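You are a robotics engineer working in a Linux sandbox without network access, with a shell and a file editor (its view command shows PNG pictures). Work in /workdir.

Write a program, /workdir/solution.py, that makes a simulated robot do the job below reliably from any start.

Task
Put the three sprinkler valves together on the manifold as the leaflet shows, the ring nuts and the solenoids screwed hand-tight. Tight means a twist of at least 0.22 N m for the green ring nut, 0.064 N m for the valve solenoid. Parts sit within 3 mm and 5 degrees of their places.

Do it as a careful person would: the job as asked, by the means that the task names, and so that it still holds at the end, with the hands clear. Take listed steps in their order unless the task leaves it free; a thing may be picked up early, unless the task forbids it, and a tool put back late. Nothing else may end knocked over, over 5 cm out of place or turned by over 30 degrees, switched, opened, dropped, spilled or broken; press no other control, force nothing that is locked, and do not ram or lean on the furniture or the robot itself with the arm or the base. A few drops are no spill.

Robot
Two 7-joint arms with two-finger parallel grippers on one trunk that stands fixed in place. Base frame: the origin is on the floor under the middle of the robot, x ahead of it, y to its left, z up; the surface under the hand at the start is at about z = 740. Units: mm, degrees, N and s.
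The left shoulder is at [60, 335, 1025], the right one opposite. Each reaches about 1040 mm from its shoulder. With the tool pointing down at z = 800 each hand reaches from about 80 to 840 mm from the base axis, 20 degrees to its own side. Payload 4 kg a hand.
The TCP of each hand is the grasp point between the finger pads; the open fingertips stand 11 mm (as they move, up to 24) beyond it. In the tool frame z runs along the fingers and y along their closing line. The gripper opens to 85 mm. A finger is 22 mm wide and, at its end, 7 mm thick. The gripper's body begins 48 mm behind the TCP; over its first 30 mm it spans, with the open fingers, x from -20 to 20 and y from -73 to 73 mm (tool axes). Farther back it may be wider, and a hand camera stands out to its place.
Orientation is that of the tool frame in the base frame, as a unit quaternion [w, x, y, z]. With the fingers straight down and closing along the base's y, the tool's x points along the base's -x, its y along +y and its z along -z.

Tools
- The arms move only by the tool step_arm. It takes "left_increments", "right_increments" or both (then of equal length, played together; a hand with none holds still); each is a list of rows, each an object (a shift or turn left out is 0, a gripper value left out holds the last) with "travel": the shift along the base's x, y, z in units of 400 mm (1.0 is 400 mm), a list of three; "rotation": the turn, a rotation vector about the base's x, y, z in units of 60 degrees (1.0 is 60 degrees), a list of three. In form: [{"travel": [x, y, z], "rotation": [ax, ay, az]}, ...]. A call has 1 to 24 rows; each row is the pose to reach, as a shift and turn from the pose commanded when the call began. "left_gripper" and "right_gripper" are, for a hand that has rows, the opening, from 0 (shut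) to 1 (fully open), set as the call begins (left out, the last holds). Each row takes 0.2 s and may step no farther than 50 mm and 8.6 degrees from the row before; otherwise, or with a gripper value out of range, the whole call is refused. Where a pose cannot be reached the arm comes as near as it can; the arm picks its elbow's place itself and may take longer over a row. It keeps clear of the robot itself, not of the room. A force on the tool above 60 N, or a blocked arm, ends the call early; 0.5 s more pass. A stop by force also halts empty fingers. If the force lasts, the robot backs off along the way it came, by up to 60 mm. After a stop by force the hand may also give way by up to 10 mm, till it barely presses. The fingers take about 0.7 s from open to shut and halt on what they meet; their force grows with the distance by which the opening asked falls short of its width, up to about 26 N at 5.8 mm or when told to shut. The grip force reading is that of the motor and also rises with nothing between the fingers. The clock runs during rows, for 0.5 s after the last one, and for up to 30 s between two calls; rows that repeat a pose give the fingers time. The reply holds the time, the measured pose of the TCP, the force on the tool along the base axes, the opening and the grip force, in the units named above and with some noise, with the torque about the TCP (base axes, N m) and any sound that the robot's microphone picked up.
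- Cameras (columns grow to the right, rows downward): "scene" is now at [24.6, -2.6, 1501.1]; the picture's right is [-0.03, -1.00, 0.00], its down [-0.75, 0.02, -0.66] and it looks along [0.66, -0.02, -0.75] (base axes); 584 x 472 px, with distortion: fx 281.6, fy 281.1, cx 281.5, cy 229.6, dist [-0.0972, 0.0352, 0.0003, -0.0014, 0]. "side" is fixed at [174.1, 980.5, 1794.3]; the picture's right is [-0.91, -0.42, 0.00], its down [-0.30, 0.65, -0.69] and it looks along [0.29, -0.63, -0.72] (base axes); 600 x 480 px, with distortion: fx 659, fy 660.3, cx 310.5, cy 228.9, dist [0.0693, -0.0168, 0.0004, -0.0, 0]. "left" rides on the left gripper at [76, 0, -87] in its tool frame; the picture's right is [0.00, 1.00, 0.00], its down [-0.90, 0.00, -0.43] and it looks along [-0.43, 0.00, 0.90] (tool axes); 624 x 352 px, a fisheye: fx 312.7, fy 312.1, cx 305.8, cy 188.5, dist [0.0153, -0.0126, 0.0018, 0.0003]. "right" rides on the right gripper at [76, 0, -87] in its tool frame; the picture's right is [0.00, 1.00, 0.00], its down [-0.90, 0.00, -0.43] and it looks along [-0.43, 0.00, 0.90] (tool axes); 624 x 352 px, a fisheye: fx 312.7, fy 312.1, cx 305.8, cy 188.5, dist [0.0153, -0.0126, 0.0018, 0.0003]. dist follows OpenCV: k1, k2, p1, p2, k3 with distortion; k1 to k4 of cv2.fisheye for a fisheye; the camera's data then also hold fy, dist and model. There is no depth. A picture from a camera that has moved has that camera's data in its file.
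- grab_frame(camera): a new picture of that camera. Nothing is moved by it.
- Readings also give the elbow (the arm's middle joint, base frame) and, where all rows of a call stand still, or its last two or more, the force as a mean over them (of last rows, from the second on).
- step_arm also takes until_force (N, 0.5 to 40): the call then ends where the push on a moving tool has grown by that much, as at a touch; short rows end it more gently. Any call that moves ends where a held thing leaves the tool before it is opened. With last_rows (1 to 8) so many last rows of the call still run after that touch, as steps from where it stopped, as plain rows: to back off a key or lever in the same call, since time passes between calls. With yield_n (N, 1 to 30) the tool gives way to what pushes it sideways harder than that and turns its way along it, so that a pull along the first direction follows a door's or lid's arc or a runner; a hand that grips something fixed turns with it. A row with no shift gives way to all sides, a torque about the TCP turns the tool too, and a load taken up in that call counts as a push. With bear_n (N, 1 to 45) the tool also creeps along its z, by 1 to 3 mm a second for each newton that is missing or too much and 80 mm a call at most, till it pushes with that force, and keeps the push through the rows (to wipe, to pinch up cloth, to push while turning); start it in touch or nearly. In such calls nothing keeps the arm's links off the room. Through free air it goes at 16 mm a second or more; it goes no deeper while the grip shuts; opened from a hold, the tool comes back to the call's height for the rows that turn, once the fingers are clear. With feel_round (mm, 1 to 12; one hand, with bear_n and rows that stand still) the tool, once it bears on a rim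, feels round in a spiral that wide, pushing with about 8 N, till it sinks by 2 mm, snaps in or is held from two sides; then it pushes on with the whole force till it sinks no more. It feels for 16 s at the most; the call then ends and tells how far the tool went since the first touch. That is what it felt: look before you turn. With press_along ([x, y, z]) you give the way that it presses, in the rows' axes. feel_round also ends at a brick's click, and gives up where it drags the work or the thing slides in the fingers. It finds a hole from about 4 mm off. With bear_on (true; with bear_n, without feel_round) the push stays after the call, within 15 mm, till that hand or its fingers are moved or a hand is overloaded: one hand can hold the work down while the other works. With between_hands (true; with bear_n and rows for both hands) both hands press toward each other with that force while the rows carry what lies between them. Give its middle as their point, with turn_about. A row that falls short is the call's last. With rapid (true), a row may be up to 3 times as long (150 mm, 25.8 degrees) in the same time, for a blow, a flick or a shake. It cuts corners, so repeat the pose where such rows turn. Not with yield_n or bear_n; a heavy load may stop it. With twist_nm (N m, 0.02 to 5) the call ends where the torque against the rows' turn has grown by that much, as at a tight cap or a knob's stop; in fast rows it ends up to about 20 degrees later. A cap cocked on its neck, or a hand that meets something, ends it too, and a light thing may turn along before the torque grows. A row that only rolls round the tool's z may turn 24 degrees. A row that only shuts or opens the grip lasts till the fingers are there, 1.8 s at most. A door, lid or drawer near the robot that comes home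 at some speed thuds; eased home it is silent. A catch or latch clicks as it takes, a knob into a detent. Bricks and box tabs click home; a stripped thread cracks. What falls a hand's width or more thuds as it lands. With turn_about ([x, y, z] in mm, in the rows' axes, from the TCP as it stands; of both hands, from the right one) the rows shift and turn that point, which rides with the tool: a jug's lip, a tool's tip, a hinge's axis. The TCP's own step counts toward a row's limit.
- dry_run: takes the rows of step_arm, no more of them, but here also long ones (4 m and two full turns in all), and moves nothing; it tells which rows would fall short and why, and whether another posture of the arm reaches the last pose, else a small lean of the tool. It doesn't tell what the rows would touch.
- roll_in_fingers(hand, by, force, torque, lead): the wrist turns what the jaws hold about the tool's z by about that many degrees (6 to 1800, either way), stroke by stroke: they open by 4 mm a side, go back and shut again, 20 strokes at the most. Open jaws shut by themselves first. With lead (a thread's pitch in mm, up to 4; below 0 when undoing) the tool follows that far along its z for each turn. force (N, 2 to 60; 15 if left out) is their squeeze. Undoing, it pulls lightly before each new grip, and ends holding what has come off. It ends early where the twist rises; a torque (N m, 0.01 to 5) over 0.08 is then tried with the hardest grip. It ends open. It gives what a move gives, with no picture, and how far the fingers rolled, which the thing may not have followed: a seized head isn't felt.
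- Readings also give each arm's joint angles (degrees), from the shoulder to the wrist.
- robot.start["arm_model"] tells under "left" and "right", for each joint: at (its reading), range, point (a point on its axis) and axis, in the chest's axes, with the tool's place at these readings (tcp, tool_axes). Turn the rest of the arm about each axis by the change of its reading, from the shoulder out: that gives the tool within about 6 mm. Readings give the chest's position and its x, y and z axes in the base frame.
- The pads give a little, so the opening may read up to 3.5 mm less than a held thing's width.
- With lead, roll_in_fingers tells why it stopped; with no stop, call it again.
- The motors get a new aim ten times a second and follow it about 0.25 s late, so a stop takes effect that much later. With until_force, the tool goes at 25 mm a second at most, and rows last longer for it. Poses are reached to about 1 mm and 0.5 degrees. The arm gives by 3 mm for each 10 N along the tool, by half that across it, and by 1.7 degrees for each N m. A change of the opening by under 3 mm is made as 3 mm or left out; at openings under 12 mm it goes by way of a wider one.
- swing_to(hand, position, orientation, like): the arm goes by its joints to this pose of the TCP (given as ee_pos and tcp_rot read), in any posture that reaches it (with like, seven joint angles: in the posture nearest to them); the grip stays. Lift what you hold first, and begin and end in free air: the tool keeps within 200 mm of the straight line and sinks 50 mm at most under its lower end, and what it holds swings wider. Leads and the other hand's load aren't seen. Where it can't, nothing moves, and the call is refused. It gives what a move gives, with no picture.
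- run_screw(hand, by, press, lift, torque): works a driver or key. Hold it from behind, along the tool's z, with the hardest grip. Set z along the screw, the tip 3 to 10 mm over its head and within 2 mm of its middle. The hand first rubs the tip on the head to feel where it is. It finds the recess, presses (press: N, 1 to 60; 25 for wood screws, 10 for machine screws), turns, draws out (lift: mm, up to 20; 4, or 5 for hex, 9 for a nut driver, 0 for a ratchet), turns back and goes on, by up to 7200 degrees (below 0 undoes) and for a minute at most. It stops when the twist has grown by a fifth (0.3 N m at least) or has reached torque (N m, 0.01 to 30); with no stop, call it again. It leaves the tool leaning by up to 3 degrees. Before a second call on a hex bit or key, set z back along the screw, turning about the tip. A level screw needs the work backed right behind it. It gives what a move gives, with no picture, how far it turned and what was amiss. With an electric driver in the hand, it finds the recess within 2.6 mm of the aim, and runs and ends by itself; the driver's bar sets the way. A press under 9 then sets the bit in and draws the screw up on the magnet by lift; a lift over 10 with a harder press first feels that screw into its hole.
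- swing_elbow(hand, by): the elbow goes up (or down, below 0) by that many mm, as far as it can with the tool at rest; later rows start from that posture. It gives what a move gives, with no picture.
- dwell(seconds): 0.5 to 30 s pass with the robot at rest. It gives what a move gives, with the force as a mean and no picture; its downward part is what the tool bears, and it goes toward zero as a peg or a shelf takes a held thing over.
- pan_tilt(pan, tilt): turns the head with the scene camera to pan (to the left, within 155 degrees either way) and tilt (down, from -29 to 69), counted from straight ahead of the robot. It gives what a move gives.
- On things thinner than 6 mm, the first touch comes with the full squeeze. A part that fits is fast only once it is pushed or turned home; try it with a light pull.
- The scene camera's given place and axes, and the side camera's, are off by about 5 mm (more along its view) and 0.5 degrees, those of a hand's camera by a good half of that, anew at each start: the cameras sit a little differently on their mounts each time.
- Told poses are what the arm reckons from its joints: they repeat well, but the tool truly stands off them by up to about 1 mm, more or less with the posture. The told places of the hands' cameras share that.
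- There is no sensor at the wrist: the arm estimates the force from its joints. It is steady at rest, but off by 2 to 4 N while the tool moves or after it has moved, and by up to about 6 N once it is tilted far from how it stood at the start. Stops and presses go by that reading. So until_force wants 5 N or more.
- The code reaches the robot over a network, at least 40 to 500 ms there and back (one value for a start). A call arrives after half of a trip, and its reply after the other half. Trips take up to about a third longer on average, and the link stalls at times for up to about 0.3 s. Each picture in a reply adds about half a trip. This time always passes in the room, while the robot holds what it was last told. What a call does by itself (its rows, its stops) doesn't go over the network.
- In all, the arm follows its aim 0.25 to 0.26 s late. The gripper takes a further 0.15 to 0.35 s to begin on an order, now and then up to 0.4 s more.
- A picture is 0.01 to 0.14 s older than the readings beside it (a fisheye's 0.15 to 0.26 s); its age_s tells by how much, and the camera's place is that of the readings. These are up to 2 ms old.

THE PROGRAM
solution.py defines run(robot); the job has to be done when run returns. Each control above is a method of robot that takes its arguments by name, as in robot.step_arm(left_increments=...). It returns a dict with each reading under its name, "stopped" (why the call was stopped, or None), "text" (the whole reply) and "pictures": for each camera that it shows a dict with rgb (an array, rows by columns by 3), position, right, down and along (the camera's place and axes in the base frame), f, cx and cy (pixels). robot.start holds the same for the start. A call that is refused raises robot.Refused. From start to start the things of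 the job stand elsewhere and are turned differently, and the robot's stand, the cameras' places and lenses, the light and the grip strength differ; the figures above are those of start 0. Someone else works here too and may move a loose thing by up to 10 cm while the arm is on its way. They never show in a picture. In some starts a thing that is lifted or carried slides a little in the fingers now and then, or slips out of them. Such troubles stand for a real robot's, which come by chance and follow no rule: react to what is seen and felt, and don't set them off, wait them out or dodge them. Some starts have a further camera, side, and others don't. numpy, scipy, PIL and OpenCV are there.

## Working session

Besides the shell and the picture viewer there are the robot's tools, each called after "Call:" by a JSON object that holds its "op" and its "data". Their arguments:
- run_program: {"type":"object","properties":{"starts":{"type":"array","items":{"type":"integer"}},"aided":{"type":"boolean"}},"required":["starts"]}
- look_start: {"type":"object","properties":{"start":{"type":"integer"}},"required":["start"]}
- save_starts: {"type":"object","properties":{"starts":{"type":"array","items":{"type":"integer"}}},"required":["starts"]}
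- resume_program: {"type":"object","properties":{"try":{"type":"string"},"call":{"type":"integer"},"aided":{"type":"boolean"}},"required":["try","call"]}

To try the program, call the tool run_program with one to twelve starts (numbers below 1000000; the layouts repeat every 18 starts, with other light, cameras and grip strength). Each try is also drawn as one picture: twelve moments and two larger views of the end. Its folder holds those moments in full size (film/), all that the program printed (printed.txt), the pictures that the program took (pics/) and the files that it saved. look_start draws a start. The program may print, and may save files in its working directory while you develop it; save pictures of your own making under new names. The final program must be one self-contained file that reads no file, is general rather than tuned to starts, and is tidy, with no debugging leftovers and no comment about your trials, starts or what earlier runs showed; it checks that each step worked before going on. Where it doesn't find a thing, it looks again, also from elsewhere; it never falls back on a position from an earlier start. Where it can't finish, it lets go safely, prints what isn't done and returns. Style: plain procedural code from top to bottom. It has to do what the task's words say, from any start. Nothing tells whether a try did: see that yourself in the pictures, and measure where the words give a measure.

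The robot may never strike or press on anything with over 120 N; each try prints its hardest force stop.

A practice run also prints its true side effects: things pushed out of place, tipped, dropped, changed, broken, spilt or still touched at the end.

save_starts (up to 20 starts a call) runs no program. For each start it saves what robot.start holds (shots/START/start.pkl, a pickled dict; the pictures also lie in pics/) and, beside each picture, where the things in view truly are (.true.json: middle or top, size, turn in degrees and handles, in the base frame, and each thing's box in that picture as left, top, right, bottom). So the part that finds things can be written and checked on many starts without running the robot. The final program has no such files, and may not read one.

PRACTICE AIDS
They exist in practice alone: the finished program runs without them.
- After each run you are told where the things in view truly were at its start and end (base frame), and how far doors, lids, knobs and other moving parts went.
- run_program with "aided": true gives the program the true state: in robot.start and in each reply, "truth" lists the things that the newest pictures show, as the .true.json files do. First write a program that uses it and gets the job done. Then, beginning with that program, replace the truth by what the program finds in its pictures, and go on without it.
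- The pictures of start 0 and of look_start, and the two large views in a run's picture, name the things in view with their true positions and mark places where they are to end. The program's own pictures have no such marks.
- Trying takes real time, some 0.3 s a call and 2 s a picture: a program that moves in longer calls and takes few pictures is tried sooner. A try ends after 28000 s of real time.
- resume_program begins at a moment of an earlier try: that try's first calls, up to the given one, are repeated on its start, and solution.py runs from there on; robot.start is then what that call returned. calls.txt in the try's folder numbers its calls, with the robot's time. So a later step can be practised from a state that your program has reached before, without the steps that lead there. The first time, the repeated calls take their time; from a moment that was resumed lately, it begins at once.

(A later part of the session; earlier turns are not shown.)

```bash
cd /workdir && sed -n 820,1220p solution.py
```

```text
def slide(hand, goal, pace=12.0):
    """Goes straight to a pose nearby and settles there."""
    start = pose_of(hand)
    path = between(start, np.array([*goal[:3], start[3] + wrapped(goal[3] - start[3]), goal[4]]), pace)
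    for first in range(0, len(path), 22):
        poses = path[first:first + 22]
        step(hand, rows_for(hand, poses + 2 * poses[-1:]))


def feel(hand, goal, beyond=0.0):
    """Sinks gently to a pose, or that far beyond it, till it touches something; gives how far above the pose it ended."""
    for _ in range(2):
        start, end = shifted(goal, (tool(hand)[0][2] - goal[2]) * UP), shifted(goal, -beyond * UP)
        path = [start] + between(start, end, max(2.0, (start[2] - end[2]) / 20))
        stopped = step(hand, rows_for(hand, path + 2 * path[-1:]), until_force=7)["stopped"]
        if not stopped or tool(hand)[0][2] - goal[2] < 6:
            break
    return tool(hand)[0][2] - goal[2]


def lift(hand, height):
    slide(hand, pulled_in(hand, shifted(pose_of(hand), height * UP)), 8)


def raise_elbow(hand):
    """Swings a sunken elbow up, though not to right over the shoulder, where the arm can flip over."""
    height = reading(hand, "elbow")[2]
    if height < min(posture(hand, pose_of(hand))[4] - (45 if hand == "left" else 20), ELBOW_TOP - 30):
        command("swing_elbow", hand=hand, by=min(300, ELBOW_TOP - height))


def sweep(hand, corners, level):
    """Poses on one level, in arcs about the shoulder from corner to corner."""
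    ends, arc = [np.array([apart(pose, SHOULDER[hand]), facing(hand, pose, 0), *pose[3:]]) for pose in corners], []
    for start, end in zip(ends, ends[1:]):
        change = end - start
        span = np.hypot(change[0], np.radians(change[1]) * max(start[0], end[0]))
        count = int(max(np.ceil(span / 25), np.ceil(np.linalg.norm(change[2:]) / 7.5)))
        arc += [start + change * k / count for k in range(count)]
    return [pulled_in(hand, np.array([*at_height(SHOULDER[hand] + out * heading(way), level), yaw, tilt]))
            for out, way, yaw, tilt in arc + ends[-1:]]


def straightened(pose, pivot=0.0):
    """The pose with its lean taken out, turned about a point that far behind the TCP."""
    return np.array([*at_height(pose[:3] - pivot * tool_frame(*pose[3:])[:, 2], pose[2]), pose[3], 0])


def joints_allow(hand, path):
    """Whether the wrist can follow a path that begins where the hand is."""
    _, twist, bend, roll, _ = np.array([posture(hand, pose) for pose in path]).T
    actual = 180 + reading(hand, "joint angles")[6] * (-1 if hand == "left" else 1)
    roll = np.degrees(np.unwrap(np.radians(roll)))
    roll += 360 * np.round((actual - roll[0]) / 360)
    return (np.all((roll > min(15, roll[0] - 5)) & (roll < max(345, roll[0] + 5))) and np.all(twist < max(150, twist[0] + 5))
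            and np.all((bend > min(8, bend[0] - 2)) & (bend < max(113, bend[0] + 2))))


def routes(hand, goal, width):
    """The ways to a pose that are clear of everything: up, across on one level, and down; the shortest first."""
    start, held = pose_of(hand), load_of(hand)
    heights, points = grown(height_map(hand, berth=90), 16), hand_points(max(width, opening(hand)), held)
    margin = PLAY[held["kind"]] + 2 if held else 12
    turn = wrapped(goal[3] - start[3])
    ends = [np.array([*goal[:3], start[3] + turn + whole, goal[4]]) for whole in (0, -360 * np.sign(turn))]
    ways = [[start, end] for end in ends] + [[start, straightened(start, pivot), straightened(end, pivot), end]
                                             for pivot in (0, WRIST / 2, WRIST) for end in ends]
    (low, high), least = sorted((start[2], goal[2])), min(0, elbow_room(hand, start) - 45)
    for level in [*np.arange(high, 1130, 15), *np.arange(high - 40, low - 40, -40).clip(low)]:
        for corners in ways:
            across = sweep(hand, corners, level)
            if (all(headroom(heights, points, pose) > margin and elbow_room(hand, pose) > least for pose in across[::-1])
                    and joints_allow(hand, [start] + across + corners[-1:])):
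                path = between(start, across[0], 25) + across[:1]
                for pose in across[1:]:
                    path += between(path[-1], pose, 40)
                yield path + across[-1:] + between(across[-1], corners[-1], 25)


def can_follow(hand, poses):
    """Asks the robot whether an arm can go along these poses."""
    some = poses[::-1][::len(poses) // 24 + 1][::-1]
    text = world["robot"].dry_run(**{f"{hand}_increments": rows_for(hand, some)})["text"]
    return "fall short" not in text


def plan_route(hand, goal, width):
    """The best route to a pose that the arm can follow, or None."""
    return next((path for path in islice(routes(hand, goal, width), 0, 24, 3) if can_follow(hand, path)), None)


def travel(hand, goal, width=None):
    """Takes a hand to a pose, clear of everything; it opens to 'width' as it sets off."""
    raise_elbow(hand)
    path = plan_route(hand, goal, width or 0)
    if path is None:
        raise RuntimeError(f"no clear way for the {hand} hand")
    options = {f"{hand}_gripper": min(width / 85, 1.0)} if width else {}
    while path:
        poses, path = path[:22], path[22:]
        if not can_follow(hand, poses):
            raise RuntimeError(f"the {hand} arm cannot follow its way")
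        reply = step(hand, rows_for(hand, poses + ([] if path else 2 * poses[-1:])), **options)
        if np.linalg.norm(tool(hand)[0] - poses[-1][:3]) > 8:
            raise RuntimeError(f"the {hand} hand did not arrive: {reply['stopped']}")
        raise_elbow(hand)


def parked(hand):
    return apart(tool(hand)[0], PARK[hand]) < 10


def park(hand):
    if not parked(hand):
        travel(hand, resting_pose(hand), 85)


def flipped(hand):
    """Whether an arm has flipped over at its shoulder or at its wrist."""
    return reading(hand, "joint angles")[[1, 5]].min() < 0


def untangle(hand):
    """Lifts a hand and swings its arm by the joints into an easy posture at its rest."""
    lift(hand, max(0, TABLE + 280 - tool(hand)[0][2]))
    if tool(hand)[0][2] > TABLE + 220:
        orientation = np.roll(Rotation.from_matrix(tool_frame(*resting_pose(hand)[3:])).as_quat(), 1)
        command("swing_to", hand=hand, position=list(PARK[hand]), orientation=orientation.tolist(), like=EASY_JOINTS)


# ---------------------------------------------------------------- looking

def look(hand):
    """A picture from a hand's camera, with its colours read and the fingers masked."""
    reply = world["robot"].grab_frame(camera=hand)
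    picture = reply["pictures"][hand]
    view = {"rgb": np.asarray(picture["rgb"]), "position": np.array(picture["position"], float),
            "axes": np.array([picture["right"], picture["down"], picture["along"]], float), "dist": list(picture["dist"]),
            "focal": np.array([picture["f"], picture["fy"]]), "centre": np.array([picture["cx"], picture["cy"]])}
    view = remounted(view, world["mount"].get(hand, np.zeros(6)))
    view["open"] = np.pad(np.ones(np.array(view["rgb"].shape[:2]) - 6, np.float32), 3)
    position, frame = tool(hand)
    for points in hand_blocks(round(opening(hand)))[:6]:
        hide(view, "open", position + points @ frame.T)
    if hand not in world["table colour"]:
        world["table colour"][hand] = table_colour(view["rgb"])
    read_colours(view, world["table colour"][hand])
    return view


def mark_ground(view, area, solids):
    """Masks the pixels in which an area of the map shows, past these solids, unless something lies on it."""
    rows, columns = np.indices(view["open"].shape)
    view["ground"] = view["open"] * (area > 0)[cell_of(on_plane(view, np.dstack([columns, rows]), view["floor"]))]
    for points in solids:
        hide(view, "ground", points)


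def wooden_top(floor):
    """The map's cells in which the holder's top or the manifold's board lies open, given its height."""
    return solid_heights(fixtures(), np.zeros(MAP_SIZE)) == floor


def on_wood(view, floor):
    """The view with the wooden top at this height taken for the table."""
    seen, top = {**view, "floor": floor}, wooden_top(floor)
    solids = [points for points in fixtures() if points[:, 2].max() > HOLDER_TOP]
    solids += [np.array([on_fixture("holder", hole + x, y, HOLDER_TOP) for x in (-7, 7) for y in (-7, 7)]) for hole in HOLES]
    mark_ground(seen, top, solids)
    if seen["ground"].sum() > 300:
        usual = np.median(view["tint"][seen["ground"] > 0], axis=0)
        wood = np.clip(2 - 3 * np.linalg.norm(view["tint"] - usual, axis=-1) / np.linalg.norm(usual), 0, 1)
        seen["gain"] = {name: gain - wood * (gain + np.float32(full_gain(name))) for name, gain in view["gain"].items()}
        seen["bare"] = np.maximum(view["bare"], wood)
        mark_ground(seen, grown(top, 24), solids)
    return seen


def find_on_table(view):
    """The parts on the table; those that may have fallen are also sought right beside the others."""
    found = find_parts(view, STACK)
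    if world["upset"]:
        rest = {**view, "ground": view["ground"].copy()}
        for part in found:
            hide(rest, "ground", hull_points(part["kind"], part["at"], part["axis"]))
        found += [{**part, "free": 0.7} for part in find_parts(rest, STACK) if part["kind"] in world["upset"]]
    return [part for part in found if world["room"][cell_of(part["at"])] < TABLE + (30 if fallen(part) else 60)]


def missing(kind):
    """Whether the valves need more parts of a kind than are known to be on the table."""
    known = sum(part["kind"] == kind and part["floor"] == TABLE for part in world["parts"])
    return known < sum(count <= STACK.index(kind) for count in world["built"])


def find_on_wood(view):
    """Missing parts that have fallen on the holder or on the manifold's board."""
    kinds = [kind for kind in world["upset"] if missing(kind)]
    found = [part for floor in (HOLDER_TOP, BOARD[2]) if kinds for part in find_parts(on_wood(view, floor), kinds)]
    return [{**part, "free": 0.7} for part in found if wooden_top(part["floor"])[cell_of(part["at"])] and part["range"] < 500]


def remember(part):
    world["parts"] = [known for known in world["parts"] if apart(known["at"], part["at"]) >= 26] + [part]


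def note_parts(view):
    """Brings the list of loose parts up to date with a picture; gives those that it shows."""
    def trust(part):
        return part["shown"] ** 4 / max(part["range"], 260)

    def gone(part):
        there = match_part(view, part["kind"], part["at"], part["axis"], grid(0, 1))
        return there["shown"] > 0.9 and there["bare"] > 0.85 and there["range"] < 1.2 * max(part["range"], 400)

    mark_ground(view, shrunk(world["top"], 6), fixtures())
    world["parts"], found = [part for part in world["parts"] if not gone(part)], []
    for find in (find_on_table, find_on_wood):
        for part in find(view):
            if all(apart(part["at"], known["at"]) > 25 for known in found):
                found.append(part)
                if all(1.1 * trust(part) > trust(known) for known in world["parts"] if apart(known["at"], part["at"]) < 26):
                    remember(part)
    world["parts"] = [part for part in world["parts"] if part["floor"] == TABLE or missing(part["kind"])]
    return found


def note_table(views, covered):
    """Adds the bare table in these views, and what lies under the things in 'covered', to the map of the room."""
    for view in views:
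        pixels = project(view, map_places())
        steep = unit(view["position"] - map_places())[..., 2] > 0.45
        world["bare"] |= steep & in_sight(view, pixels) & (sample(view["bare"], pixels) > 0.75)
    for points in covered:
        world["bare"] |= grown(footprint(points), 14) > 0
    world["room"], world["top"] = room_heights()


def survey():
    """Looks over the whole table with both hands, from other angles each time."""
    views, skew = [], (0, 35, -35)[world["surveys"] % 3]
    world["surveys"] += 1
    if world["surveys"] > 1:
        park("left")
    stations = {"right": ((380, -220, 0), (620, -170, -22)),
                "left": ((400, 130, 0), (600, 130, -22), (620, 440, -22), (400, 470, 0))}
    for hand, places in stations.items():
        for x, y, tilt in places:
            travel(hand, np.array([x, y, 1060, facing(hand, (x, y), 180 + skew), tilt]), 85)
            views.append(look(hand))
        if hand == "right":
            park(hand)
    for name, turn in (("manifold", 360), ("holder", 180)):
        rough = find_fixture(views, name, (550, 100), 480, 4, range(0, turn, 4))
        best = find_fixture(views, name, rough["at"], 200, 2, rough["yaw"] + np.arange(-5, 5.1))
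        if best["fit"] > 0.45 and (name not in world or apart(best["at"], world[name]["at"]) > 6):
            world[name] = best
        elif name not in world:
            raise RuntimeError(f"the {name} was not found")
    note_table(views, fixtures())
    for part in world["parts"]:
        part["range"] = 700.0
    for view in views:
        note_parts(view)
    note_table([], [hull_points(part["kind"], part["at"], part["axis"]) for part in world["parts"] if part["free"] > 0.85])


def overlook(hand, place, height, roll):
    """A clear pose from which a hand's camera has a place in the upper middle of its picture."""
    heights, points = grown(height_map(hand), 10), hand_points(opening(hand), world["held"])
    poses = [np.array([*(place + tool_frame(yaw, tilt) @ [0.27 * (back + 87) - 76, 0, -back]), yaw, tilt])
             for back in (height, height + 40) for yaw in (facing(hand, place, roll), facing(hand, place, 180))
             for tilt in (0, -10, 10, -20, 20, -30)]
    clear = [pose for pose in poses if headroom(heights, points, pose) > 10]
    if not clear:
        raise RuntimeError("no room to look")
    return next((pose for pose in clear if can_reach(hand, pose)), pulled_in(hand, clear[0]))


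def look_around(hand, place):
    """Looks from high up for parts that have moved away from a place."""
    travel(hand, overlook(hand, at_height(place, TABLE), 270, 180), 85)
    note_parts(look(hand))


def calibrate(hand):
    """Finds how a hand's camera really sits, from the holder's edges as seen at several rolls of the wrist."""
    def place(values, view):
        return remounted(view, values[3:]), at_height(values, HOLDER_TOP), turned(values[2])

    views, middle = [], on_fixture("holder", 0, 0, HOLDER_TOP)
    for roll, height in ((180, 220), (120, 120), (50, 170), (235, 130), (305, 170)):
        travel(hand, overlook(hand, middle, height, roll), 85)
        views.append(look(hand))
    rough = find_fixture(views, "holder", middle, 230, 2, world["holder"]["yaw"] + np.arange(-30, 30.1, 1.5))
    values, share = fit_edges("holder", views, place, [*rough["at"][:2], rough["yaw"], *np.zeros(6)], (12, 9, 6, 4, 3, 2, 2))
    if share < 0.45:
        survey()
        raise RuntimeError("the holder is not where it was seen")
    world["holder"], world["mount"][hand] = {"at": at_height(values, 0), "yaw": values[2]}, values[3:]


def guide(valve):
    """What a valve shows to centre its next part on."""
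    return ("valve", "diaphragm", "valve", "bonnet", "bonnet", "solenoid")[world["built"][valve]]


def measure_on_valve(view, valve, kind, within):
    """Measures something seated in a valve; gives its middle, or None if it isn't there."""
    middle, _, share = measure(view, kind, valve_place(valve, SEAT[kind] + length(kind) / 2), UP, within)
    return middle if share > 0.25 else None


def follow_valve(view, valve, within):
    """Measures a valve anew and notes how the manifold has shifted; tells whether the valve was near its old place."""
    middle = measure_on_valve(view, valve, guide(valve), 10)
    if middle is None or apart(middle, valve_place(valve, 0)) > within:
        return False
    world["manifold"]["at"] = world["manifold"]["at"] + middle - valve_place(valve, middle[2])
    return True


def locate_manifold(hand):
    """Measures where the manifold stands, from one picture of all of it."""
    roll = (world["manifold"]["yaw"] + 90 - facing(hand, valve_place(1, 0), 0) - 90) % 180 + 90
    travel(hand, overlook(hand, on_fixture("manifold", 0, 10, TABLE + 50), 210, roll))
    view, known = look(hand), world["manifold"]
    rough = find_fixture([view], "manifold", known["at"], 280, 2, known["yaw"] + np.arange(-30, 30.1, 1.5))
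    if rough["fit"] < 0.4:
        raise RuntimeError("the manifold is not where it was seen")
    world["manifold"] = rough
    found = {valve: measure_on_valve(view, valve, guide(valve), 8) for valve in range(3)}
    found = {valve: at_height(middle, 0) for valve, middle in found.items() if middle is not None}
    if len(found) > 1:
        first, last = min(found), max(found)
        row = (found[last] - found[first]) / (last - first)
        if abs(np.linalg.norm(row) - VALVE_PITCH) < 2.5:
            world["manifold"] = {"at": found[first] + (1 - first) * row, "yaw": bearing(row)}


def measure_held(view, doubted):
    """Hides the held part in a view; where it is doubted, first measures how far it has slid in the fingers."""
    held = world["held"]
    position, frame = tool(held["hand"])
    middle, axis, shift = position + frame @ held["taken at"], frame @ held["axis"], np.zeros(3)
    if doubted:
        shift, _ = best_shift(view, held["kind"], middle, frame_along(axis, frame[:, 1]), np.arange(-6, 6.1, 0.4)[:, None] * axis)
    held["at"] = held["taken at"] + shift @ frame
    hide(view, "open", hull_points(held["kind"], middle + shift, axis))


# ---------------------------------------------------------------- planning a grip

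def grasp(part, yaw, tilt, offset=0, slack=20):
    """A way to take a part: the hand's pose, the width that it will hold, and the opening that it comes with."""
    kind, frame, lean = part["kind"], tool_frame(yaw, tilt), abs(np.sin(np.radians(tilt)))
    if standing(part):
        width, level = GRIP[kind][0], GRIP[kind][1] + 5 + 7 * lean
    elif abs(frame[:, 1] @ part["axis"]) > 0.7:
        width, level = length(kind), length(kind) / 2
    else:
        width, level = WAIST[kind]
    point = part["at"] + (level - length(kind) / 2) * part["axis"]
    overlap = 5 if standing(part) else min(7.7 - 3 * lean, (point[2] - part["floor"] - 2 - 11 * lean) / -frame[2, 2])
    position = point + offset * heading(yaw) - (finger_tip(width) - overlap) * frame[:, 2]
    return {"pose": np.array([*position, yaw, tilt]), "width": width, "opening": width + slack}


def margin_maps(heights):
    return [grown(heights, margin) for margin in (2, 6, 10, 16)]


def crowding(maps, points, pose):
    """0 where a hand has ample room, more as it has less, and infinite where it doesn't fit."""
    return (np.inf, 8, 3, 1, 0)[sum(headroom(heights, points, pose) > 0 for heights in maps)]


def awkwardness(hand, pose):
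    """A cost for a wrist that is rolled far from its middle or from where it is, and for an arm that is under the other."""
    roll, now = posture(hand, pose)[3], posture(hand, pose_of(hand))[3]
    return (abs(roll - 180) / 150) ** 3 + abs(roll - now) / 300 + 4 * (elbow_room(hand, shifted(pose, 200 * UP)) < 35)


def grasp_options(part, useful):
    """Grips as (cost, yaw, tilt, offset): those that bring a part on, or those that only serve to shift it."""
    lean, foot = angle_between(part["axis"], UP), bearing(-part["axis"])
    if useful and standing(part):
        return [(0, yaw, 0, 0) for yaw in range(0, 360, 15)]
    if useful and part["kind"] == "solenoid" and lean < 100:
        return ([(cost, foot, tilt, 0) for cost, tilt in ((1.2, 25), (0.5, 33), (0.2, 40))]
                + [(cost, foot + 180, tilt, 0) for cost, tilt in ((1.2, -38), (0, -45), (0.2, -53))])
    if useful:
        turns = [(0, tilt, tilt - TABLE_TILTS[0]) for tilt in (0, 15, 25, 33, 40)]
        turns += [(180, tilt, TABLE_TILTS[1] - tilt) for tilt in (-15, -30, -45, -55)]
        return [(abs(tilt) / 60 + max(0, min(lean, 95) - turn) / 8, yaw + side, tilt, 0) for side, tilt, turn in turns
                if turn > min(lean, 95) - 12 for yaw in (range(0, 360, 30) if lean > 170 else [foot])]
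    if not 10 < lean < 170:
        return [(abs(tilt) / 8, yaw, tilt, 0) for tilt in (0, -12, 12, -22, 22, -32) for yaw in range(0, 360, 15)]
    offsets = (0, -9, 7, 14) if part["kind"] == "solenoid" else (0, -6, 6)
    across = [(abs(tilt) / 12 + abs(offset) / 4, foot + side, tilt, offset * np.cos(np.radians(side)))
```

```bash
cd /workdir && sed -n 1220,1606p solution.py
```

```text
    across = [(abs(tilt) / 12 + abs(offset) / 4, foot + side, tilt, offset * np.cos(np.radians(side)))
              for side in (0, 180) for tilt in (0, -15, 15, -30, 28, -42) for offset in offsets]
    endways = [(2 + abs(tilt) / 8, foot + side, tilt, offset)
               for side in (90, 270) for tilt in (0, -20, 20) for offset in (0, -4, 4)]
    return across + (endways if abs(lean - 90) < 5 else [])


def grasps(hand, part, maps, useful):
    """The grips on a part that a hand can reach and has room for, each with its cost, the best first."""
    ways = []
    for cost, yaw, tilt, offset in grasp_options(part, useful):
        pose = grasp(part, yaw, tilt, offset)["pose"]
        if can_reach(hand, pose):
            failures = [failed for side, failed in world["failed"] if side == hand and apart(failed, pose) < 40]
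            cost += awkwardness(hand, pose) + sum(3 + 6 * (abs(wrapped(failed[3:] - pose[3:])).max() < 20) for failed in failures)
            for extra, slack in ((0, 20), (1, 13), (3, 7)):
                way = grasp(part, yaw, tilt, offset, slack)
                ways.append({**way, "cost": cost + extra + crowding(maps, hand_points(way["opening"]), pose)})
    return sorted((way for way in ways if np.isfinite(way["cost"])), key=lambda way: way["cost"])


def gripped(part, pose):
    """How a part lies in a hand that shuts on it in this pose."""
    frame = tool_frame(*pose[3:])
    axis = part["axis"] @ frame
    return {"kind": part["kind"], "at": (part["at"] - pose[:3]) @ frame * [1, 0, 1], "tilt": pose[4],
            "axis": unit(axis * ([0, 1, 0] if abs(axis[1]) > 0.7 else [1, 0, 1]))}


def upright_tilt(held):
    return np.degrees(np.arctan2(-held["axis"][0], -held["axis"][2]))


def holding_pose(held, middle, yaw, tilt=None):
    """The pose that has a held part's middle at a place; with no tilt given, the part is upright there."""
    tilt = upright_tilt(held) if tilt is None else tilt
    return np.array([*(middle - tool_frame(yaw, tilt) @ held["at"]), yaw, tilt])


def useful_grasps(hand, part, maps):
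    """The grips that bring a standing part to its valve, or any other part upright; the best first."""
    return grasps(hand, part, maps, True) if hand == world["worker"] or not standing(part) else []


def plans(part, hands):
    """The ways for these hands to take a part, each marked with whether it brings the part on, the best first."""
    ways, doubt = [], 20 * max(0.0, 0.45 - part["likeness"]) + 14 * (part["free"] < 0.85)
    for hand in hands:
        maps, extra = margin_maps(height_map(hand, part)), doubt + 20 * (not standing(part)) + (hand != world["worker"])
        for useful, found in ((True, useful_grasps(hand, part, maps)), (False, grasps(hand, part, maps, False))):
            ways += [{**way, "cost": way["cost"] + extra + 12 * (not useful), "hand": hand, "part": part, "useful": useful}
                     for way in found[:1]]
    return sorted(ways, key=lambda way: way["cost"])


def choose(kind):
    """The easiest way to take a part of this kind, or None."""
    ways = [way for part in world["parts"] if part["kind"] == kind for way in plans(part, SHOULDER)]
    return min(ways, key=lambda way: way["cost"], default=None)


# ---------------------------------------------------------------- taking and setting down

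def forget(part):
    world["parts"] = [known for known in world["parts"] if known is not part]


def find_again(view, known):
    """A part, freshly measured in a close picture; None if it has gone from its place."""
    near = [found for found in note_parts(view) if found["kind"] == known["kind"] and apart(found["at"], known["at"]) < 26]
    if not near:
        return None
    part, guesses = near[0], near[:1]
    if part["kind"] in world["upset"]:
        seen = view if part["floor"] == TABLE else on_wood(view, part["floor"])
        guesses = [match_resting(seen, part["kind"], project(view, part["at"]), lean) for lean in rests(part["kind"])]
    if part["kind"] == "nut":
        rims = [{**guess, "axis": end * guess["axis"]} for guess in guesses for end in (1, -1) if abs(guess["axis"][2]) < 0.1]
        guesses = [guess for guess in guesses if abs(guess["axis"][2]) > 0.1]
        guesses += [rim for rim in rims if "placed" not in known or rim["axis"] @ known["axis"] > -0.5]
    best = max((measure_loose(view, guess) for guess in guesses), key=lambda guess: guess["fit"])
    if best["fit"] <= 0:
        return None
    part = {**best, "free": part["free"]}
    remember(part)
    return part


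def take(way):
    """Looks closely at a part and takes it; gives the way in which it did."""
    hand, kind, failed = way["hand"], way["part"]["kind"], world["failed"]
    world["failed"] = failed + [(hand, way["pose"])]
    travel(hand, overlook(hand, way["part"]["at"], 85, posture(hand, straightened(way["pose"]))[3]), way["opening"])
    part = find_again(look(hand), way["part"])
    if part is None:
        forget(way["part"])
        look_around(hand, way["part"]["at"])
        raise RuntimeError(f"the {kind} is not where it was seen")
    world["failed"] = failed
    ways = plans(part, [hand])
    if not ways:
        raise RuntimeError(f"no room for the fingers at the {kind}")
    way = ways[0]
    world["failed"] = failed + [(hand, way["pose"])]
    travel(hand, pulled_in(hand, shifted(way["pose"], 42 * UP)), way["opening"])
    if feel(hand, way["pose"]) > 2.5:
        lift(hand, 30)
        raise RuntimeError(f"the fingers met something on their way to the {kind}")
    set_grip(hand, 0)
    if abs(opening(hand) - way["width"]) > 2.5:
        set_grip(hand, way["opening"])
        lift(hand, 30)
        raise RuntimeError(f"the fingers missed the {kind}")
    forget(part)
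    world["failed"] = failed
    held = gripped(part, pose_of(hand))
    world["held"] = {**held, "taken at": held["at"], "hand": hand, "width": opening(hand)}
    lift(hand, 30)
    return way


def let_go(width):
    """Opens the hand that holds a part, and lifts it clear."""
    hand, world["held"] = world["held"]["hand"], None
    set_grip(hand, width)
    lift(hand, 30)


def come_to_rest(kind, spot, axis):
    """A part as it settles on the table after it was let go at this lean."""
    axis = leaning(min(RESTS[kind], key=lambda lean: abs(lean - angle_between(axis, UP))), bearing(axis))
    return {"kind": kind, "at": at_height(spot, TABLE + resting_height(kind, axis)), "axis": axis, "floor": TABLE,
            "likeness": 1.0, "shown": 1.0, "free": 1.0, "range": 400.0, "placed": True}


def free_spots(hand, kind):
    """Places on the table with room for a part; first those that are near, roomy and well away from the edges."""
    room, inland = (cv2.distanceTransform(mask.astype(np.uint8), cv2.DIST_L2, 5)[::12, ::12] * MAP_CELL
                    for mask in (world["top"] & (height_map(hand) <= TABLE), world["top"]))
    spots, free = map_places()[::12, ::12], room > radius(kind) + 22
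    cost = np.linalg.norm(spots - tool(hand)[0], axis=-1) - 5 * np.minimum(room, 90) - 3 * np.minimum(inland, 180)
    return spots[free][np.argsort(cost[free])]


def set_down(righting=False):
    """Sets the held part on a free spot from which it can be brought on: as it lay, or as upright as the hand can turn it."""
    held = world["held"]
    hand, kind, tilt = held["hand"], held["kind"], held["tilt"]
    if righting:
        world["upset"].add(kind)
        tilt = upright_tilt(held)
        if not (kind == "solenoid" and SOLENOID_TILTS[0] < tilt < SOLENOID_TILTS[1]):
            tilt = np.clip(tilt, *TABLE_TILTS)
    height = TABLE + 0.5 - np.min((hand_points(held["width"], held) - held["at"]) @ tool_frame(0, tilt)[2])
    maps, points = {side: margin_maps(height_map(side)) for side in SHOULDER}, hand_points(held["width"] + 16)
    for spot in free_spots(hand, kind):
        poses = [holding_pose(held, at_height(spot, height), yaw, tilt) for yaw in range(0, 360, 30)]
        poses = [pose for pose in poses if can_reach(hand, pose) and elbow_room(hand, shifted(pose, 100 * UP)) > 30
                 and crowding(maps[hand], points, pose) == 0]
        for pose in sorted(poses, key=lambda pose: awkwardness(hand, pose)):
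            part = come_to_rest(kind, spot, tool_frame(*pose[3:]) @ held["axis"])
            above = pulled_in(hand, shifted(pose, (PLAY[kind] + 10) * UP))
            if not any(way["cost"] < 2.2 for side in SHOULDER for way in useful_grasps(side, part, maps[side])):
                if standing(part):
                    break
            elif plan_route(hand, above, 0):
                travel(hand, above)
                feel(hand, pose, 7)
                world["parts"].append(part)
                let_go(held["width"] + 16)
                return
    raise RuntimeError(f"no free spot for the {kind}")


def make_ready(hand):
    """Gets the other hand out of the way, and this one's camera measured."""
    park(other(hand))
    if flipped(hand):
        untangle(hand)
    if hand not in world["mount"]:
        calibrate(hand)


def fetch(kind):
    """Gets a part of this kind upright into the worker's hand."""
    for _ in range(8):
        way = choose(kind)
        if way is None or way["part"]["floor"] > TABLE:
            world["upset"].add(kind)
            survey()
            way = choose(kind)
        if way is None:
            raise RuntimeError(f"no {kind} within reach")
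        make_ready(way["hand"])
        way = take(way)
        if way["useful"] and standing(way["part"]):
            return
        set_down(way["useful"])
    raise RuntimeError(f"the {kind} could not be brought to hand")


# ---------------------------------------------------------------- building

def lower_into(middle, yaw, entry):
    """Lowers the held part upright to a place, by touch from 'entry' above it; tells whether it came to rest there."""
    hand, kind, pose = world["held"]["hand"], world["held"]["kind"], holding_pose(world["held"], middle, yaw)
    slide(hand, shifted(pose, (entry + 9) * UP))
    slide(hand, shifted(pose, entry * UP), 3)
    short = feel(hand, pose, 9)
    if -7.5 < short < 2.2:
        return True
    slide(hand, shifted(pose, (entry + 9) * UP), 6)
    if short > 12 and kind != "spring":
        raise RuntimeError(f"the {kind} stops far above its place and needs a new grip")
    return False


def put_on(valve):
    """Sets the held part on its valve, by sight and then by touch."""
    held = world["held"]
    hand, kind = held["hand"], held["kind"]
    height = SEAT[kind] + length(kind) / 2 + (THREAD[kind]["depth"] if kind in THREAD else 0)
    top = max(SEAT[below] + length(below) for below in ("valve",) + STACK[:world["built"][valve]])
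    entry = top - height + length(kind) / 2 + PLAY[kind] - 6
    for go, nudge in enumerate([np.zeros(3)] * 2 + [1.1 * heading(angle) for angle in (0, 180, 90, 270)]):
        maps, points, ways = margin_maps(height_map(hand)), hand_points(opening(hand), held), []
        for yaw in range(0, 360, 15):
            pose = holding_pose(held, valve_place(valve, height + entry + 18) + 40 * heading(yaw), yaw)
            if can_reach(hand, pose) and can_reach(hand, holding_pose(held, valve_place(valve, height), yaw)):
                ways.append((crowding(maps, points, pose) + awkwardness(hand, pose), yaw, pose))
        if not ways or not np.isfinite(min(ways)[0]):
            raise RuntimeError("no way to the valve")
        _, yaw, pose = min(ways)
        travel(hand, pose)
        view = look(hand)
        measure_held(view, go % 2)
        if not follow_valve(view, valve, 6):
            locate_manifold(hand)
        elif lower_into(valve_place(valve, height) + nudge, yaw, entry):
            return
    raise RuntimeError(f"the {kind} does not go into its place")


def check_seat(hand, valve, kind):
    """Looks, from up to three sides, whether a part sits on a valve, and notes it if so.

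    Turning can shift the manifold, so a threaded part is sought where the part under it now shows.
    """
    mark, within, enough = (STACK[STACK.index(kind) - 1], 9, 0.5) if kind in THREAD else (kind, 4, 0.35)
    for roll in (np.clip(posture(hand, pose_of(hand))[3], 90, 290), 130, 240):
        travel(hand, overlook(hand, valve_place(valve, SEAT[kind] + length(kind)), 70, roll))
        view = look(hand)
        middle = measure_on_valve(view, valve, mark, within)
        if middle is not None and apart(middle, valve_place(valve, 0)) < within and presence(view, middle, kind) > enough:
            world["built"][valve] = STACK.index(kind) + 1
            if kind in THREAD:
                follow_valve(view, valve, within)
            break
        locate_manifold(hand)
    world["unchecked"] = False


def run_down(hand, kind):
    """Turns a threaded part most of the way down its thread, and lets go of it."""
    thread = THREAD[kind]
    world["held"] = None
    command("roll_in_fingers", hand=hand, by=360 * thread["depth"] / thread["pitch"] - 120, force=15, torque=0.15,
            lead=thread["pitch"])
    lift(hand, 30)


def twist(hand, kind, pace):
    """Turns what the hand grips clockwise, bearing down so that the manifold stays put; tells whether it met a stop."""
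    rows = [{"travel": [0, 0, 0], "rotation": [0, 0, -k * pace / 60]} for k in range(1, 25)]
    stopped = step(hand, rows, bear_n=12, twist_nm=THREAD[kind]["twist"])["stopped"] or ""
    return "torque" in stopped


def tighten(hand, kind, valve):
    """Turns a threaded part home, till it has resisted two twists in a row."""
    part = {"kind": kind, "at": valve_place(valve, SEAT[kind] + length(kind) / 2), "axis": UP}
    pose, stops = grasp(part, facing(hand, part["at"], 310), 0)["pose"], 0
    for _ in range(5):
        travel(hand, shifted(pose, 25 * UP), GRIP[kind][2])
        if feel(hand, pose) > 2.5:
            raise RuntimeError(f"the fingers met something on their way round the {kind}")
        set_grip(hand, 0)
        if abs(opening(hand) - GRIP[kind][0]) > 2.5:
            raise RuntimeError(f"the fingers missed the {kind} on its valve")
        step(hand, still_rows(4), bear_n=12)
        while stops < 2 and posture(hand, pose_of(hand))[3] > 70:
            stops = stops + 1 if twist(hand, kind, 0.6 if stops else 1.8) else 0
        step(hand, [{"travel": [0, 0, (0 if stops else 3.5) / 400], "rotation": [0, 0, 0]}] * 2)
        set_grip(hand, GRIP[kind][2])
        lift(hand, 30)
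        if stops == 2:
            world["tight"].append((kind, valve))
            return
    raise RuntimeError(f"the {kind} does not come tight")


def build(kind, valve):
    """One step of the leaflet for one valve; after a mishap it goes on from where that left things."""
    hand = world["worker"] = "left" if apart(valve_place(valve, 0), SHOULDER["left"]) < 695 else "right"
    if hand not in world["mount"]:
        make_ready(hand)
        locate_manifold(hand)
    if world["unchecked"]:
        make_ready(hand)
        check_seat(hand, valve, kind)
    if world["built"][valve] == STACK.index(kind):
        fetch(kind)
        put_on(valve)
        world["unchecked"] = True
        if kind in THREAD:
            run_down(hand, kind)
        else:
            let_go(GRIP[kind][2])
        check_seat(hand, valve, kind)
    if world["built"][valve] == STACK.index(kind):
        raise RuntimeError(f"the {kind} does not sit on its valve")
    if kind in THREAD:
        make_ready(hand)
        if (kind, valve) not in world["tight"]:
            tighten(hand, kind, valve)
        locate_manifold(hand)


def free_hands():
    """Opens and lifts a hand that is still down among the things, and sets down what is held."""
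    for hand in SHOULDER:
        if tool(hand)[0][2] < TABLE + 130:
            if opening(hand) > 8 and not load_of(hand):
                set_grip(hand, opening(hand) + 14)
            lift(hand, 40)
        if flipped(hand) or not (parked(hand) or plan_route(hand, resting_pose(hand), 0)):
            untangle(hand)
    if world["held"]:
        set_down()


def recover(kind=None, valve=None):
    """After a mishap: frees the hands, and looks where a part has gone that fell."""
    world["upset"] |= {kind} - {None}
    free_hands()
    lost, world["lost"] = world["lost"], None
    if lost and kind:
        world["unchecked"] = apart(lost["place"], valve_place(valve, 0)) < 60
        look_around(lost["hand"], lost["place"])


def persist(task, *arguments):
    """Does one step, looking again and having another go after each mishap; tells whether it got done."""
    for go in range(14):
        try:
            if go:
                recover(*arguments)
            task(*arguments)
            return True
        except (RuntimeError, ValueError, world["robot"].Refused) as trouble:
            reason = str(trouble)
    print(f"Giving up: {reason}")
    return False


def withdraw():
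    """Takes both hands, empty, away from the work."""
    free_hands()
    for hand in SHOULDER:
        park(hand)


def run(robot):
    world.clear()
    world.update({"robot": robot, "reply": robot.start, "mount": {}, "table colour": {}, "bare": np.zeros(MAP_SIZE, bool),
                  "surveys": 0, "parts": [], "upset": set(), "failed": [], "held": None, "lost": None,
                  "built": [0, 0, 0], "unchecked": False, "tight": []})
    steps = [(kind, 0) for kind in STACK] + [(kind, valve) for kind in STACK for valve in (1, 2)]
    if persist(survey):
        while steps and persist(build, *steps[0]):
            steps.pop(0)
    if not persist(withdraw):
        print("Not done: taking the hands away")
    if steps:
        print("Not done:", ", ".join(f"{VALVE_NAMES[valve]} {kind}" for kind, valve in steps))
    else:
        print("All three valves are built, and their ring nuts and solenoids are tight.")
```

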